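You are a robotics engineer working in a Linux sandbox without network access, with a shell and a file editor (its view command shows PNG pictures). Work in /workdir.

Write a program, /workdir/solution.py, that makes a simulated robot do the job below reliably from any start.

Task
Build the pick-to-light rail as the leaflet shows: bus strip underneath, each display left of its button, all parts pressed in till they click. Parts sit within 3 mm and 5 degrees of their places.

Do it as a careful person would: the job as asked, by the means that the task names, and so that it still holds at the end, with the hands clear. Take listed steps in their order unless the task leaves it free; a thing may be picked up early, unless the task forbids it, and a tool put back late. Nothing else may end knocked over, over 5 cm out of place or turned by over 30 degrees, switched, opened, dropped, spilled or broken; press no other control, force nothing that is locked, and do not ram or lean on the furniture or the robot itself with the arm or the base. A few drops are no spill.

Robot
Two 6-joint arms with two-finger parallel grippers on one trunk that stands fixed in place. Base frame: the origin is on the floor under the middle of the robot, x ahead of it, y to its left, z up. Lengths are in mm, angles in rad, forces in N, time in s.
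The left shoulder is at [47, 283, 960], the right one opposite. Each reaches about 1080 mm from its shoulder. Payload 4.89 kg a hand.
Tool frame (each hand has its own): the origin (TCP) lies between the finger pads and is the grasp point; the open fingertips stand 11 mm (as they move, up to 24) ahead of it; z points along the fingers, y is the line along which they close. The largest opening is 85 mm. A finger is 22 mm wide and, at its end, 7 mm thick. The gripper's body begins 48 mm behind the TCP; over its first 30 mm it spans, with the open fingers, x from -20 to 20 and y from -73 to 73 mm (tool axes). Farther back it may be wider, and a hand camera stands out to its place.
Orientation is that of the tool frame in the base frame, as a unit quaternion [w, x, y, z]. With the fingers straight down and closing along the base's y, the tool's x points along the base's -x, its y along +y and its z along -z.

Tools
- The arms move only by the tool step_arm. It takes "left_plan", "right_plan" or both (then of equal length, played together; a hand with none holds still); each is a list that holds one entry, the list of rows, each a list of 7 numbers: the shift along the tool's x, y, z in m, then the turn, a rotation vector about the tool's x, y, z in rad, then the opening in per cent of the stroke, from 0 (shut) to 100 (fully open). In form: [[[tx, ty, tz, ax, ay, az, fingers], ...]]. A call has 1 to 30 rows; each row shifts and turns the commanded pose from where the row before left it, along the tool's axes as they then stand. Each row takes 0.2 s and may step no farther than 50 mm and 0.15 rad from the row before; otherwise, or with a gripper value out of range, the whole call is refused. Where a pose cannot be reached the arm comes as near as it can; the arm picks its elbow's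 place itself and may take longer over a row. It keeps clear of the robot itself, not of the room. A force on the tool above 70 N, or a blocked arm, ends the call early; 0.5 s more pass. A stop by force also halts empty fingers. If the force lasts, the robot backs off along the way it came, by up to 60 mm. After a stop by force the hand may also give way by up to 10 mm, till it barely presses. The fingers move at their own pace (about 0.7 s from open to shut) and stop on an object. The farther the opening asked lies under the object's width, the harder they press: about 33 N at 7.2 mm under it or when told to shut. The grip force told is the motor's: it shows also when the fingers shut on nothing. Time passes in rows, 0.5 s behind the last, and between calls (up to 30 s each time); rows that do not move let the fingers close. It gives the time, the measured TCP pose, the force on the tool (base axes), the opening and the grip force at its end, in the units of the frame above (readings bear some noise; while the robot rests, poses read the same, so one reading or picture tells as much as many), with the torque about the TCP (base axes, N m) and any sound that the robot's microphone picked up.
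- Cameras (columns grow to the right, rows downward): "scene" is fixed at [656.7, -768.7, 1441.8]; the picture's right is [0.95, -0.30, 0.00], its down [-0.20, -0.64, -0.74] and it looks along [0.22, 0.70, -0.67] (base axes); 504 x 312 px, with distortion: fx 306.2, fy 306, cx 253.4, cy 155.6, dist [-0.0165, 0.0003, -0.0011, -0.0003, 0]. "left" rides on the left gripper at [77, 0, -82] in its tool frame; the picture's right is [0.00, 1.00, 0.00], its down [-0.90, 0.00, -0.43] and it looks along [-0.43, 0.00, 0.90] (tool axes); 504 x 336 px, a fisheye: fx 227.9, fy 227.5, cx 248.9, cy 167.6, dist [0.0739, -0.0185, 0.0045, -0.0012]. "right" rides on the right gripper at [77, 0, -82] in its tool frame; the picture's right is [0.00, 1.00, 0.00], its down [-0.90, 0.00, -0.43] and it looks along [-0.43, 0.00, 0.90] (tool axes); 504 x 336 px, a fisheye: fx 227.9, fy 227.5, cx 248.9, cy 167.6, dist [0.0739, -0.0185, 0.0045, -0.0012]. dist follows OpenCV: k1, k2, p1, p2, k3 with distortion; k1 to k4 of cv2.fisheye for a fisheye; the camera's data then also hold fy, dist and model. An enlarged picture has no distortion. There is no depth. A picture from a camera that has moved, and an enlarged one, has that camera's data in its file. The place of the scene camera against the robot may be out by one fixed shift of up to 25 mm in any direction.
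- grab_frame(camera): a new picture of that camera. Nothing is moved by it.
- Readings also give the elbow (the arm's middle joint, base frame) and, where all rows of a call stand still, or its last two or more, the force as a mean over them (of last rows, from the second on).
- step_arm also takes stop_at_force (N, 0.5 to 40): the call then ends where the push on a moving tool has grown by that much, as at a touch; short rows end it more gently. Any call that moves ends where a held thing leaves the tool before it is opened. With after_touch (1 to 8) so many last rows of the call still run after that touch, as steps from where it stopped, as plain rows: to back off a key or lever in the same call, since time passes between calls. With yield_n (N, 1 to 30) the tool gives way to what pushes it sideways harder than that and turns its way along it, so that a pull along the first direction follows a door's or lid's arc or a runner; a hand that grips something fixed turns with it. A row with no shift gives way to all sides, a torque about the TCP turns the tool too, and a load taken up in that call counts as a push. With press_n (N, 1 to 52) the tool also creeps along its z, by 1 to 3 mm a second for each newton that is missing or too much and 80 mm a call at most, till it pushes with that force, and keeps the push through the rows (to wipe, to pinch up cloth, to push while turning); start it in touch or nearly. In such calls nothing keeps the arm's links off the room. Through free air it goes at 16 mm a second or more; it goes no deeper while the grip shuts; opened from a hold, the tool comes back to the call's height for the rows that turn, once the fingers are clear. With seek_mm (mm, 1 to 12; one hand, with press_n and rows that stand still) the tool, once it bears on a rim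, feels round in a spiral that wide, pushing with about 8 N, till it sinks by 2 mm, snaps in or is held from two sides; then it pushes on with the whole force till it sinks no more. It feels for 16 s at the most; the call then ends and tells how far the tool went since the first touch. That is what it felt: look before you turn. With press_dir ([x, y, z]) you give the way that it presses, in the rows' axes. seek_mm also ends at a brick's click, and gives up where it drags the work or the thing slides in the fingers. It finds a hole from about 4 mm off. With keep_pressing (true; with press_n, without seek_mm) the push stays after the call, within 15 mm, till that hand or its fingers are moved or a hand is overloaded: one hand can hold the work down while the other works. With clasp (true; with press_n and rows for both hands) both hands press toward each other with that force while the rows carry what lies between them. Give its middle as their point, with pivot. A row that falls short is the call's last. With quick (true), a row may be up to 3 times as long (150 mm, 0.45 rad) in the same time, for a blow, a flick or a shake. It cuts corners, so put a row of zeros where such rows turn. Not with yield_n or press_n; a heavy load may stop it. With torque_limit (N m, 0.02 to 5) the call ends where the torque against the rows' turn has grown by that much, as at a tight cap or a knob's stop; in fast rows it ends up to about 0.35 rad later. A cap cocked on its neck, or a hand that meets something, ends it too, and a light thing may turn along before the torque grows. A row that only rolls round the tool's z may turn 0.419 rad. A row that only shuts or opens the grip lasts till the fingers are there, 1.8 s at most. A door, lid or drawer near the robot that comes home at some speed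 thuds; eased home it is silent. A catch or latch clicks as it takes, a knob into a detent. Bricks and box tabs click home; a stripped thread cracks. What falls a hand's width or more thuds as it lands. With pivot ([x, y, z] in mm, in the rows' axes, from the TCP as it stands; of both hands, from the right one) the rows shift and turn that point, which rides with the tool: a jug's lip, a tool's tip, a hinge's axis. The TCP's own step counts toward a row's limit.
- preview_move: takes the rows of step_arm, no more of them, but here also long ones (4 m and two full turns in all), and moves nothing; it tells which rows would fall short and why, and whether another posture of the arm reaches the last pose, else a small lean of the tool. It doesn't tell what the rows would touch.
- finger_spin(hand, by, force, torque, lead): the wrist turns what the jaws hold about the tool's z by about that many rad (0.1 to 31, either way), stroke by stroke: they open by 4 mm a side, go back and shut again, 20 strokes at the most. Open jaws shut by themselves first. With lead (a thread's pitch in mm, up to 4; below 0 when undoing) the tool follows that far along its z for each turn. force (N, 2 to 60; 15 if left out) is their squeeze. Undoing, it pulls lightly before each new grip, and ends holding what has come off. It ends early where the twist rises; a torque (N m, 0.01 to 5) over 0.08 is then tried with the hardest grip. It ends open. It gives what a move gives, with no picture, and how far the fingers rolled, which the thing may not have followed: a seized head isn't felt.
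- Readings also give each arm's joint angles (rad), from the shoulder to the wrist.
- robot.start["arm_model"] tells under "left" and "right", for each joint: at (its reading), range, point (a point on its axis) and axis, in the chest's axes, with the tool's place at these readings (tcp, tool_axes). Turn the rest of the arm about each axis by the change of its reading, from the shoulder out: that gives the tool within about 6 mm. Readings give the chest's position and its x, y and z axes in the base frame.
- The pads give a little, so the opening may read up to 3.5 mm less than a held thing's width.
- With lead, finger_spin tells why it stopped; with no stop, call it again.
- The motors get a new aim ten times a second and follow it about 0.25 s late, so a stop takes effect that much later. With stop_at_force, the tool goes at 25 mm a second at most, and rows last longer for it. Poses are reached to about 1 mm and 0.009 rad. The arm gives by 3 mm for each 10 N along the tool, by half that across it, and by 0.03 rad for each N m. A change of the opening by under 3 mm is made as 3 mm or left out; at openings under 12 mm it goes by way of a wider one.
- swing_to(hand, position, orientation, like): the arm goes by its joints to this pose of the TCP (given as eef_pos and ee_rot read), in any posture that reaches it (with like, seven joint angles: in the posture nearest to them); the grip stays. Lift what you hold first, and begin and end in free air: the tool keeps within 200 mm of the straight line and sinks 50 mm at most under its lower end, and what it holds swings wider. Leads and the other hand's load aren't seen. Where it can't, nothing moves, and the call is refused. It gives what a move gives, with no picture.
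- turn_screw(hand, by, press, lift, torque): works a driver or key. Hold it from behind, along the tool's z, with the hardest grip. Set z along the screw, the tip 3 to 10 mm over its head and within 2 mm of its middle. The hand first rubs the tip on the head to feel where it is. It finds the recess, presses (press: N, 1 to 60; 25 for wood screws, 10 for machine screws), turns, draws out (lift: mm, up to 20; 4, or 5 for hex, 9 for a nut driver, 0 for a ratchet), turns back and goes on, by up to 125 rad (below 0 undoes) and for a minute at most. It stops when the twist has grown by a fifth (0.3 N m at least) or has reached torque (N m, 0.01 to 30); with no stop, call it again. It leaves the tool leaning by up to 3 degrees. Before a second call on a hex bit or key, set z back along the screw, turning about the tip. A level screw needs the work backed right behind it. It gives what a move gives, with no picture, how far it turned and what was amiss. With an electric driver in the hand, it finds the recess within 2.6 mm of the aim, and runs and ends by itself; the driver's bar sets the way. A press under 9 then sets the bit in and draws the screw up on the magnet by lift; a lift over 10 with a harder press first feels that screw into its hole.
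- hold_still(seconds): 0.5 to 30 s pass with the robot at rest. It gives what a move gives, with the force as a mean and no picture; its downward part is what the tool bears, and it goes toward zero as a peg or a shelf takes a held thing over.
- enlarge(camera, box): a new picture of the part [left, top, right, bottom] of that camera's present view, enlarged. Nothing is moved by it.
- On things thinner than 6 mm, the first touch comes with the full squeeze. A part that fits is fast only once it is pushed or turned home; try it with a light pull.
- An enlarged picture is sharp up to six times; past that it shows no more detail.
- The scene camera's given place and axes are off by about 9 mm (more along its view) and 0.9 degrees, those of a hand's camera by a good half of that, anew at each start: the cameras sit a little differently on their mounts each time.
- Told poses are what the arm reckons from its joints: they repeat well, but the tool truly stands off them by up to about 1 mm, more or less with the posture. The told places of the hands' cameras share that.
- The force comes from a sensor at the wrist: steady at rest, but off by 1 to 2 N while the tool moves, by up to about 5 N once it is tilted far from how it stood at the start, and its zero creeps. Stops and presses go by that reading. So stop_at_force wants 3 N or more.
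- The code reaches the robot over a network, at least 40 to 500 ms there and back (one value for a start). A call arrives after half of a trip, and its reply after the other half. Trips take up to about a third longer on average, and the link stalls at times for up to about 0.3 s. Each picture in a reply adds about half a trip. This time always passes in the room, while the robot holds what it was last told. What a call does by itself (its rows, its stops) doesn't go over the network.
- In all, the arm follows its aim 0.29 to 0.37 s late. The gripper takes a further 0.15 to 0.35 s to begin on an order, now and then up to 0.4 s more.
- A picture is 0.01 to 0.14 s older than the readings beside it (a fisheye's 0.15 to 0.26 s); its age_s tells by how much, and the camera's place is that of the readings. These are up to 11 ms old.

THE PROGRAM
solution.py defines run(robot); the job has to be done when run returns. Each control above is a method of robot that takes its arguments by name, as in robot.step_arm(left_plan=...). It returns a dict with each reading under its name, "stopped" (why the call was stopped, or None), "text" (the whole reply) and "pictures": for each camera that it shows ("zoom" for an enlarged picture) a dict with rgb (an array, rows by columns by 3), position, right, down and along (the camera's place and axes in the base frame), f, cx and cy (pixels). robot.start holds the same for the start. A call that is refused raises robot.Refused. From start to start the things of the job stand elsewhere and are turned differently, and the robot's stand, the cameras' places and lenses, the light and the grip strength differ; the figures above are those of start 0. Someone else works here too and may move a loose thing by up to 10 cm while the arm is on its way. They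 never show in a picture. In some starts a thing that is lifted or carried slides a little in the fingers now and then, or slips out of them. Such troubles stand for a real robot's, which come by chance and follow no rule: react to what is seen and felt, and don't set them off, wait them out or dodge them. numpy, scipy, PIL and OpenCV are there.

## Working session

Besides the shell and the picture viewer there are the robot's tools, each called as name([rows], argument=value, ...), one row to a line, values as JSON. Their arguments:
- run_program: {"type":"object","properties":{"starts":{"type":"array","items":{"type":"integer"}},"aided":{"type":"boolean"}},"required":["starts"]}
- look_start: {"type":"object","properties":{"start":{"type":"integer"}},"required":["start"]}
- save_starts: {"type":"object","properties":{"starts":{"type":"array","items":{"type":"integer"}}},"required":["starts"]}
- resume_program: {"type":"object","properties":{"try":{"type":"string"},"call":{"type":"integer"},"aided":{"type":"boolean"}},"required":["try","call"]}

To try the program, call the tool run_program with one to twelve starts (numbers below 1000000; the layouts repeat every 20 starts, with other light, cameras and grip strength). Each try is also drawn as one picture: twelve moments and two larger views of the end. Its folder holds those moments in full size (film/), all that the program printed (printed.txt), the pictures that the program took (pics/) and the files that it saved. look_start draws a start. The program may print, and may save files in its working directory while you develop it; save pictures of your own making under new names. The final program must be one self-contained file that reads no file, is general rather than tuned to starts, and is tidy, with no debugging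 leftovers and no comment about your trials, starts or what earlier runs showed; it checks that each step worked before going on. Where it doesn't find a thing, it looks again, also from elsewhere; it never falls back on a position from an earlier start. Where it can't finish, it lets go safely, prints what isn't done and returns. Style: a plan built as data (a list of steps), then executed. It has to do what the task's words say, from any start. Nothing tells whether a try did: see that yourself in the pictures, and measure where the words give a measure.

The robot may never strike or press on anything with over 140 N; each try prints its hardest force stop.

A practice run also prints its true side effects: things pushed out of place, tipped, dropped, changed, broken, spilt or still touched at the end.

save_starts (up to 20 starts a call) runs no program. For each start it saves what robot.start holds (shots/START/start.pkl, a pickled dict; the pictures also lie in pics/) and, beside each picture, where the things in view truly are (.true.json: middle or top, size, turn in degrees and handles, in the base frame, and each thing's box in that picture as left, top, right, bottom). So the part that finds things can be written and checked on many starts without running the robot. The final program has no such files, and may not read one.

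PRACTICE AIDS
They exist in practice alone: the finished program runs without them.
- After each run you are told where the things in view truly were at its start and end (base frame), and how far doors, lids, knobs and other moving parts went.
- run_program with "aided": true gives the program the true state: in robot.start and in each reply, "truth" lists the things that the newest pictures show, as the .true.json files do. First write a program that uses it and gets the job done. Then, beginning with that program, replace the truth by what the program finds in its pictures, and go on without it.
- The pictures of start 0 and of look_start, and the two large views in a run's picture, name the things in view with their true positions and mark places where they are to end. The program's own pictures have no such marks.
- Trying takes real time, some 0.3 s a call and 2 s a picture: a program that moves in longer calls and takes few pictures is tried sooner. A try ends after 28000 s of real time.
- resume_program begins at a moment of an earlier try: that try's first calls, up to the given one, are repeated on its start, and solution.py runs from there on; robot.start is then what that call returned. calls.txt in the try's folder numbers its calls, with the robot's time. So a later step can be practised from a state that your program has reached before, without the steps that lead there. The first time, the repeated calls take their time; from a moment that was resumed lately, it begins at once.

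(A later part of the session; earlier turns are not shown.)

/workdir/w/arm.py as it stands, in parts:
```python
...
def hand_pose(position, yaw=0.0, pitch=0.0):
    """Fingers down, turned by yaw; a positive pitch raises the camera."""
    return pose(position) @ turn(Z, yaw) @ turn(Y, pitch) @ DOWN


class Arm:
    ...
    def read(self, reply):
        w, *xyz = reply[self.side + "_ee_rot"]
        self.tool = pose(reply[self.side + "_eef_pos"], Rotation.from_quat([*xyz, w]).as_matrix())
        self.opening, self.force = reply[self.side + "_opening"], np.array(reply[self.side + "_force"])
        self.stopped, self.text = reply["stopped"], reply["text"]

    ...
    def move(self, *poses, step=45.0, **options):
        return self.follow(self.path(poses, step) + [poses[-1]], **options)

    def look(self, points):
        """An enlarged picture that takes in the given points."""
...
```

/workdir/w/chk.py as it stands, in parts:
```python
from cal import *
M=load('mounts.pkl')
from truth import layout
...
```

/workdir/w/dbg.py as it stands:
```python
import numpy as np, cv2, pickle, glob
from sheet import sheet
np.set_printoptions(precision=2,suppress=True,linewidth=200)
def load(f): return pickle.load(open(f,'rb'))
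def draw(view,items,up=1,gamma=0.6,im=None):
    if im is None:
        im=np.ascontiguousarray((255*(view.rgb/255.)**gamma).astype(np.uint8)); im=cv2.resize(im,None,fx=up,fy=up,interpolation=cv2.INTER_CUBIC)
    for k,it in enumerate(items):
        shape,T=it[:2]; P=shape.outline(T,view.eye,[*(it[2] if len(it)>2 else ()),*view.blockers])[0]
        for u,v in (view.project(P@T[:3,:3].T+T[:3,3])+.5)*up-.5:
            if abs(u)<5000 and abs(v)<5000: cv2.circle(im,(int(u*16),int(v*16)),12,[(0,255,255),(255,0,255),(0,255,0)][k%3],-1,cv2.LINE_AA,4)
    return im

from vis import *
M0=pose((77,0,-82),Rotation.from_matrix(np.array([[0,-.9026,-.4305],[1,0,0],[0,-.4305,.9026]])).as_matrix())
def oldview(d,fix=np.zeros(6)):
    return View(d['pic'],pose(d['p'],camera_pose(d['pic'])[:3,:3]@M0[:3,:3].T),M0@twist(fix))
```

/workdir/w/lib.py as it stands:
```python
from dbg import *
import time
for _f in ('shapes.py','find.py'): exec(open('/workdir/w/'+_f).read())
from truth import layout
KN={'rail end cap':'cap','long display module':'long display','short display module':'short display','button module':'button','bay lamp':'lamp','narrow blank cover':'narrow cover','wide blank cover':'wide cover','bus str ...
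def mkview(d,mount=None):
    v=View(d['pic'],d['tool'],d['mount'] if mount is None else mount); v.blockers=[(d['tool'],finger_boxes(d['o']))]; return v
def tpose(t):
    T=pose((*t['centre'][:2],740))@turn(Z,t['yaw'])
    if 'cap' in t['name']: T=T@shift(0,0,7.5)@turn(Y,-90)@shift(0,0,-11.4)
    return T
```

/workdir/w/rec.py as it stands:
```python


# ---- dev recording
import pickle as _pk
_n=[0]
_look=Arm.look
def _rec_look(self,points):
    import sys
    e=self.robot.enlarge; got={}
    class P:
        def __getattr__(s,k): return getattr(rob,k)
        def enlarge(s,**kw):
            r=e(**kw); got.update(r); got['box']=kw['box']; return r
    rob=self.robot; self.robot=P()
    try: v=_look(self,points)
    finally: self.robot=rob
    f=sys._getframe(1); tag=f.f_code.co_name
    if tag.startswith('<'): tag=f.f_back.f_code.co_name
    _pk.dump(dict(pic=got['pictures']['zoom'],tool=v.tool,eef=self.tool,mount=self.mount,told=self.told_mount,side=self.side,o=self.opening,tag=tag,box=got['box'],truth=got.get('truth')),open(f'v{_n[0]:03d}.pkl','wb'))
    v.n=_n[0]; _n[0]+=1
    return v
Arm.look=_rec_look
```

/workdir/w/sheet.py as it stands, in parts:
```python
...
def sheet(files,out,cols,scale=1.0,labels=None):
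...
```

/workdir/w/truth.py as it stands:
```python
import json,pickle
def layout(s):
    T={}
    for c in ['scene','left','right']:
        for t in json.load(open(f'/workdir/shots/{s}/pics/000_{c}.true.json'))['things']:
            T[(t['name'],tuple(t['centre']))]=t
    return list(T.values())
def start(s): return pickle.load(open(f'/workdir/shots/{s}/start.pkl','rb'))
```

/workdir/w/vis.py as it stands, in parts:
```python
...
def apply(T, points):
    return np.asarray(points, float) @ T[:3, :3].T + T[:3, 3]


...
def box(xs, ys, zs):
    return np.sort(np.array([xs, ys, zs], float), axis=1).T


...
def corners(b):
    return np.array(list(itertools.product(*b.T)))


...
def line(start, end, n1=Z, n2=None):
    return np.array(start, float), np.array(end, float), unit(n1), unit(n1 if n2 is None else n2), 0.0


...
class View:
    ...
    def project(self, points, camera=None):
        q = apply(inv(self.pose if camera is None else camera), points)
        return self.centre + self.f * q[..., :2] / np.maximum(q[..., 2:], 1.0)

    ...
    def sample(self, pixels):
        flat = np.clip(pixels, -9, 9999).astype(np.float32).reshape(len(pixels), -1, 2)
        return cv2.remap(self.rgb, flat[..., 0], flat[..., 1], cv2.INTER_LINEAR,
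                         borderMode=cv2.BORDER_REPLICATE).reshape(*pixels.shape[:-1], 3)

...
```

View /workdir/w/a.png

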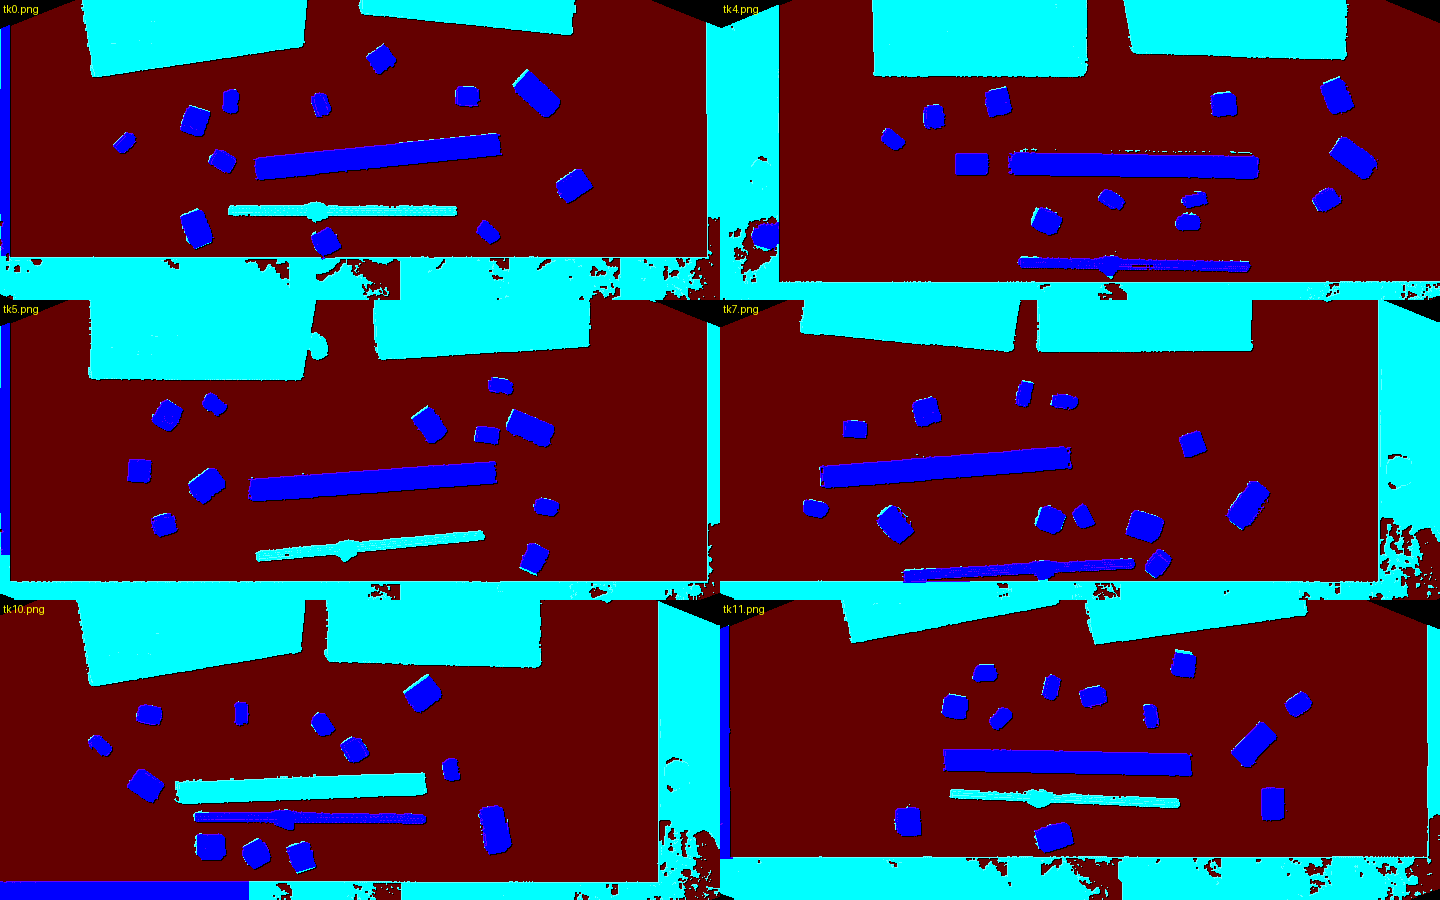

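```bash
cd /workdir/w
cat > e2.py <<'E'
def run(robot):
    L,R=[Arm(robot,s) for s in('left','right')]
    R.move(hand_pose((640,-150,900),0))
    L.move(hand_pose((640,250,1000),-90,0)); L.move(hand_pose((640,200,900),-90,75))
    for yaw,o in((0,85),(90,85),(90,46),(90,0)):
        R.grip=o; R.move(hand_pose((640,-150,900),yaw)); R.read(robot.hold_still(seconds=1))
        L.look(apply(R.tool,corners(box((-110,110),(-20,20),(-290,30)))))
        v=L.look(apply(R.tool,corners(box((-80,80),(-20,20),(-130,30)))))
        _pk.dump(R.tool,open(f'h{v.n:03d}.pkl','wb'))
E
cat vis.py shapes.py arm.py rec.py e2.py > ../solution.py
```

```text
(no output)
```

run_program(starts=[6], aided=true)

```text
start 6: the program ran to its end; ended at 23 s after 19 calls; force stops 0; side effects: none; picture: runs/011_start6/film.png
truly, at the start (base frame, mm): light rail channel middle [812.0, -26.0, 749.0], turned -89.0 degrees; bus strip middle [714.0, 79.0, 754.0], turned -93.0 degrees; rail end cap middle [911.0, 69.0, 748.0], turned 117.0 degrees; long display module middle [964.0, -329.0, 751.0], turned -16.0 degrees; narrow blank cover middle [799.0, 389.0, 749.0], turned 66.0 degrees; short display module middle [964.0, 331.0, 751.0], turned -46.0 degrees; wide blank cover middle [708.0, -191.0, 749.0], turned -17.0 degrees; button module middle [682.0, -361.0, 751.0], turned 141.0 degrees; narrow blank cover middle [884.0, -124.0, 749.0], turned -100.0 degrees; short display module middle [762.0, -347.0, 751.0], turned 52.0 degrees; wide blank cover middle [962.0, 162.0, 749.0], turned 116.0 degrees; button module middle [840.0, 265.0, 751.0], turned 176.0 degrees; bay lamp middle [636.0, 243.0, 757.0], turned -63.0 degrees; rail end cap middle [935.0,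 5.0, 748.0], turned -141.0 degrees
truly, at the end (base frame, mm): light rail channel middle [812.0, -26.0, 749.0], turned -89.0 degrees; bus strip middle [714.0, 79.0, 754.0], turned -93.0 degrees; rail end cap middle [911.0, 69.0, 748.0], turned 117.0 degrees; long display module middle [964.0, -329.0, 751.0], turned -16.0 degrees; narrow blank cover middle [799.0, 389.0, 749.0], turned 66.0 degrees; short display module middle [964.0, 331.0, 751.0], turned -46.0 degrees; wide blank cover middle [708.0, -191.0, 749.0], turned -17.0 degrees; button module middle [682.0, -361.0, 751.0], turned 141.0 degrees; narrow blank cover middle [884.0, -124.0, 749.0], turned -100.0 degrees; short display module middle [762.0, -347.0, 751.0], turned 52.0 degrees; wide blank cover middle [962.0, 162.0, 749.0], turned 116.0 degrees; button module middle [840.0, 265.0, 751.0], turned 176.0 degrees; bay lamp middle [636.0, 243.0, 757.0], turned -63.0 degrees; rail end cap middle [935.0, 5.0, 748.0], turned -141.0 degrees
```

```bash
cd /workdir/w; cat > t.py <<'E'
from lib import *
M=load('mounts.pkl'); ims=[]
for n in(0,2,1,3,5,7):
    d=load(f'../runs/011_start6/v{n:03d}.pkl'); v=mkview(d,M[6,'left']); T=load(f'../runs/011_start6/h{n|1:03d}.pkl')
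    sc=1.7 if n%2==0 else 3.4; half=300/sc
    a=np.arange(-300,300)/sc; b=30-np.arange(600)[::-1]/sc
    A,B=np.meshgrid(a,b); g=np.stack([A,0*A,B] if n<2 else [0*A,A,B],-1)
    im=(255*(v.sample(v.project(apply(T,g)))/255)**.5).astype(np.uint8).copy()
    st=40 if n%2==0 else 20
    for x in range(-160,161,st):
        cv2.line(im,(int(300+x*sc),0),(int(300+x*sc),600),(0,255,255),1); cv2.putText(im,str(x),(int(302+x*sc),592),0,.4,(255,0,0))
    for z in range(-320,21,st):
        y=int(599-(30-z)*sc); cv2.line(im,(0,y),(600,y),(0,255,255),1); cv2.putText(im,str(z),(2,y-2),0,.4,(255,0,0))
    ims.append(im)
sheet(ims,'a.png',3,1)
E
python t.py
```

```text
(no output)
```

View /workdir/w/a.png

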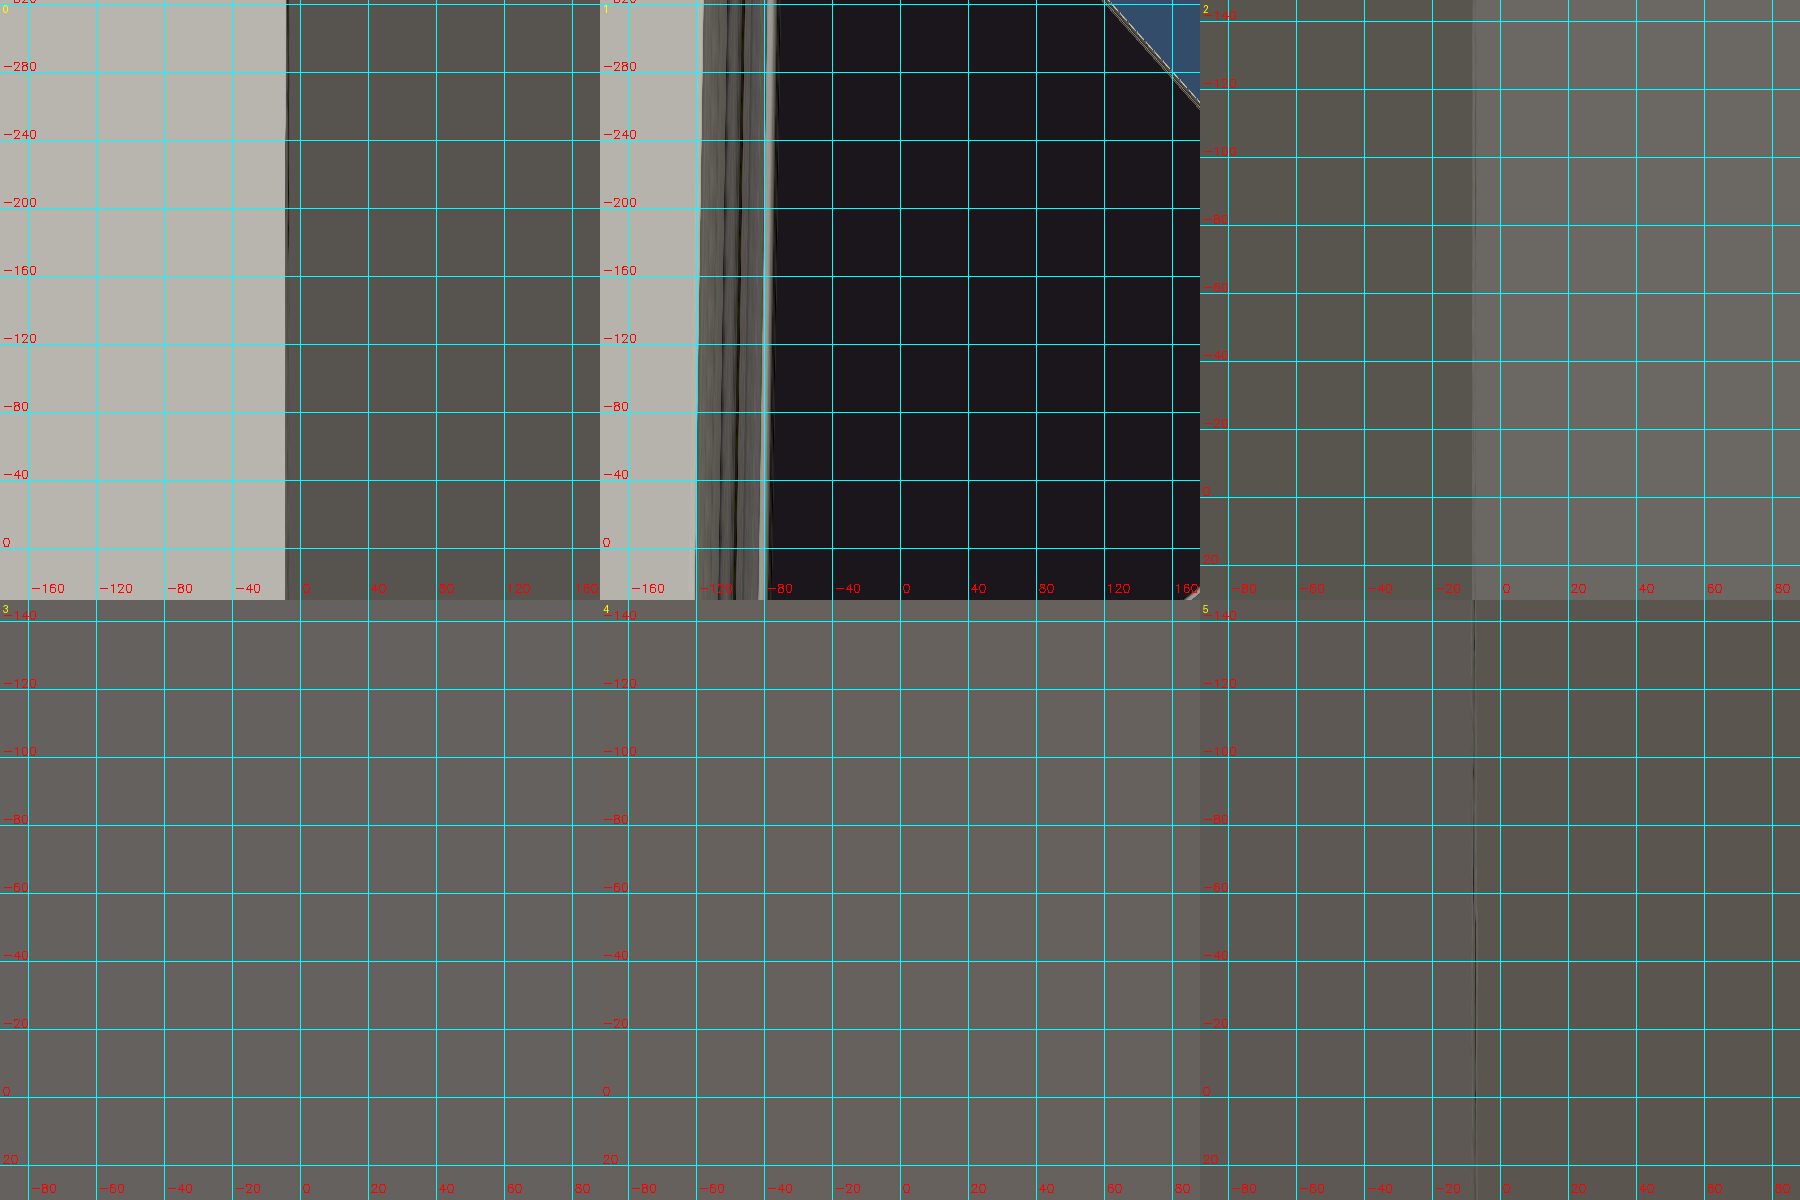

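```bash
cd /workdir/w; sed -i 's/L.move(hand_pose((640,250,1000),-90,0)); L.move(hand_pose((640,200,900),-90,75))/L.move(hand_pose((640,250,1000),90,0)); L.move(hand_pose((640,150,900),90,90))/' e2.py; cat vis.py shapes.py arm.py rec.py e2.py > ../solution.py; sed -i 's/011_start6/012_start6/g' t.py
```

```text
(no output)
```

run_program(starts=[6], aided=true)

```text
start 6: the program ran to its end; ended at 25 s after 19 calls; force stops 0; side effects: none; picture: runs/012_start6/film.png
truly, at the start (base frame, mm): light rail channel middle [812.0, -26.0, 749.0], turned -89.0 degrees; bus strip middle [714.0, 79.0, 754.0], turned -93.0 degrees; rail end cap middle [911.0, 69.0, 748.0], turned 117.0 degrees; long display module middle [964.0, -329.0, 751.0], turned -16.0 degrees; narrow blank cover middle [799.0, 389.0, 749.0], turned 66.0 degrees; short display module middle [964.0, 331.0, 751.0], turned -46.0 degrees; wide blank cover middle [708.0, -191.0, 749.0], turned -17.0 degrees; button module middle [682.0, -361.0, 751.0], turned 141.0 degrees; narrow blank cover middle [884.0, -124.0, 749.0], turned -100.0 degrees; short display module middle [762.0, -347.0, 751.0], turned 52.0 degrees; wide blank cover middle [962.0, 162.0, 749.0], turned 116.0 degrees; button module middle [840.0, 265.0, 751.0], turned 176.0 degrees; bay lamp middle [636.0, 243.0, 757.0], turned -63.0 degrees; rail end cap middle [935.0, 5.0, 748.0], turned -141.0 degrees
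truly, at the end (base frame, mm): light rail channel middle [812.0, -26.0, 749.0], turned -89.0 degrees; bus strip middle [714.0, 79.0, 754.0], turned -93.0 degrees; rail end cap middle [911.0, 69.0, 748.0], turned 117.0 degrees; long display module middle [964.0, -329.0, 751.0], turned -16.0 degrees; narrow blank cover middle [799.0, 389.0, 749.0], turned 66.0 degrees; short display module middle [964.0, 331.0, 751.0], turned -46.0 degrees; wide blank cover middle [708.0, -191.0, 749.0], turned -17.0 degrees; button module middle [682.0, -361.0, 751.0], turned 141.0 degrees; narrow blank cover middle [884.0, -124.0, 749.0], turned -100.0 degrees; short display module middle [762.0, -347.0, 751.0], turned 52.0 degrees; wide blank cover middle [962.0, 162.0, 749.0], turned 116.0 degrees; button module middle [840.0, 265.0, 751.0], turned 176.0 degrees; bay lamp middle [636.0, 243.0, 757.0], turned -63.0 degrees; rail end cap middle [935.0, 5.0, 748.0], turned -141.0 degrees
solution.py:502: UserWarning: Gimbal lock detected. Setting third angle to zero since it is not possible to uniquely determine all angles.
  return self.follow(self.path(poses, step) + [poses[-1]], **options)
```

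```bash
cd /workdir/w; python t.py; python -c "
from PIL import Image
i=Image.open('a.png'); i.resize((1500,1000)).save('a.png')"
```

```text
(no output)
```

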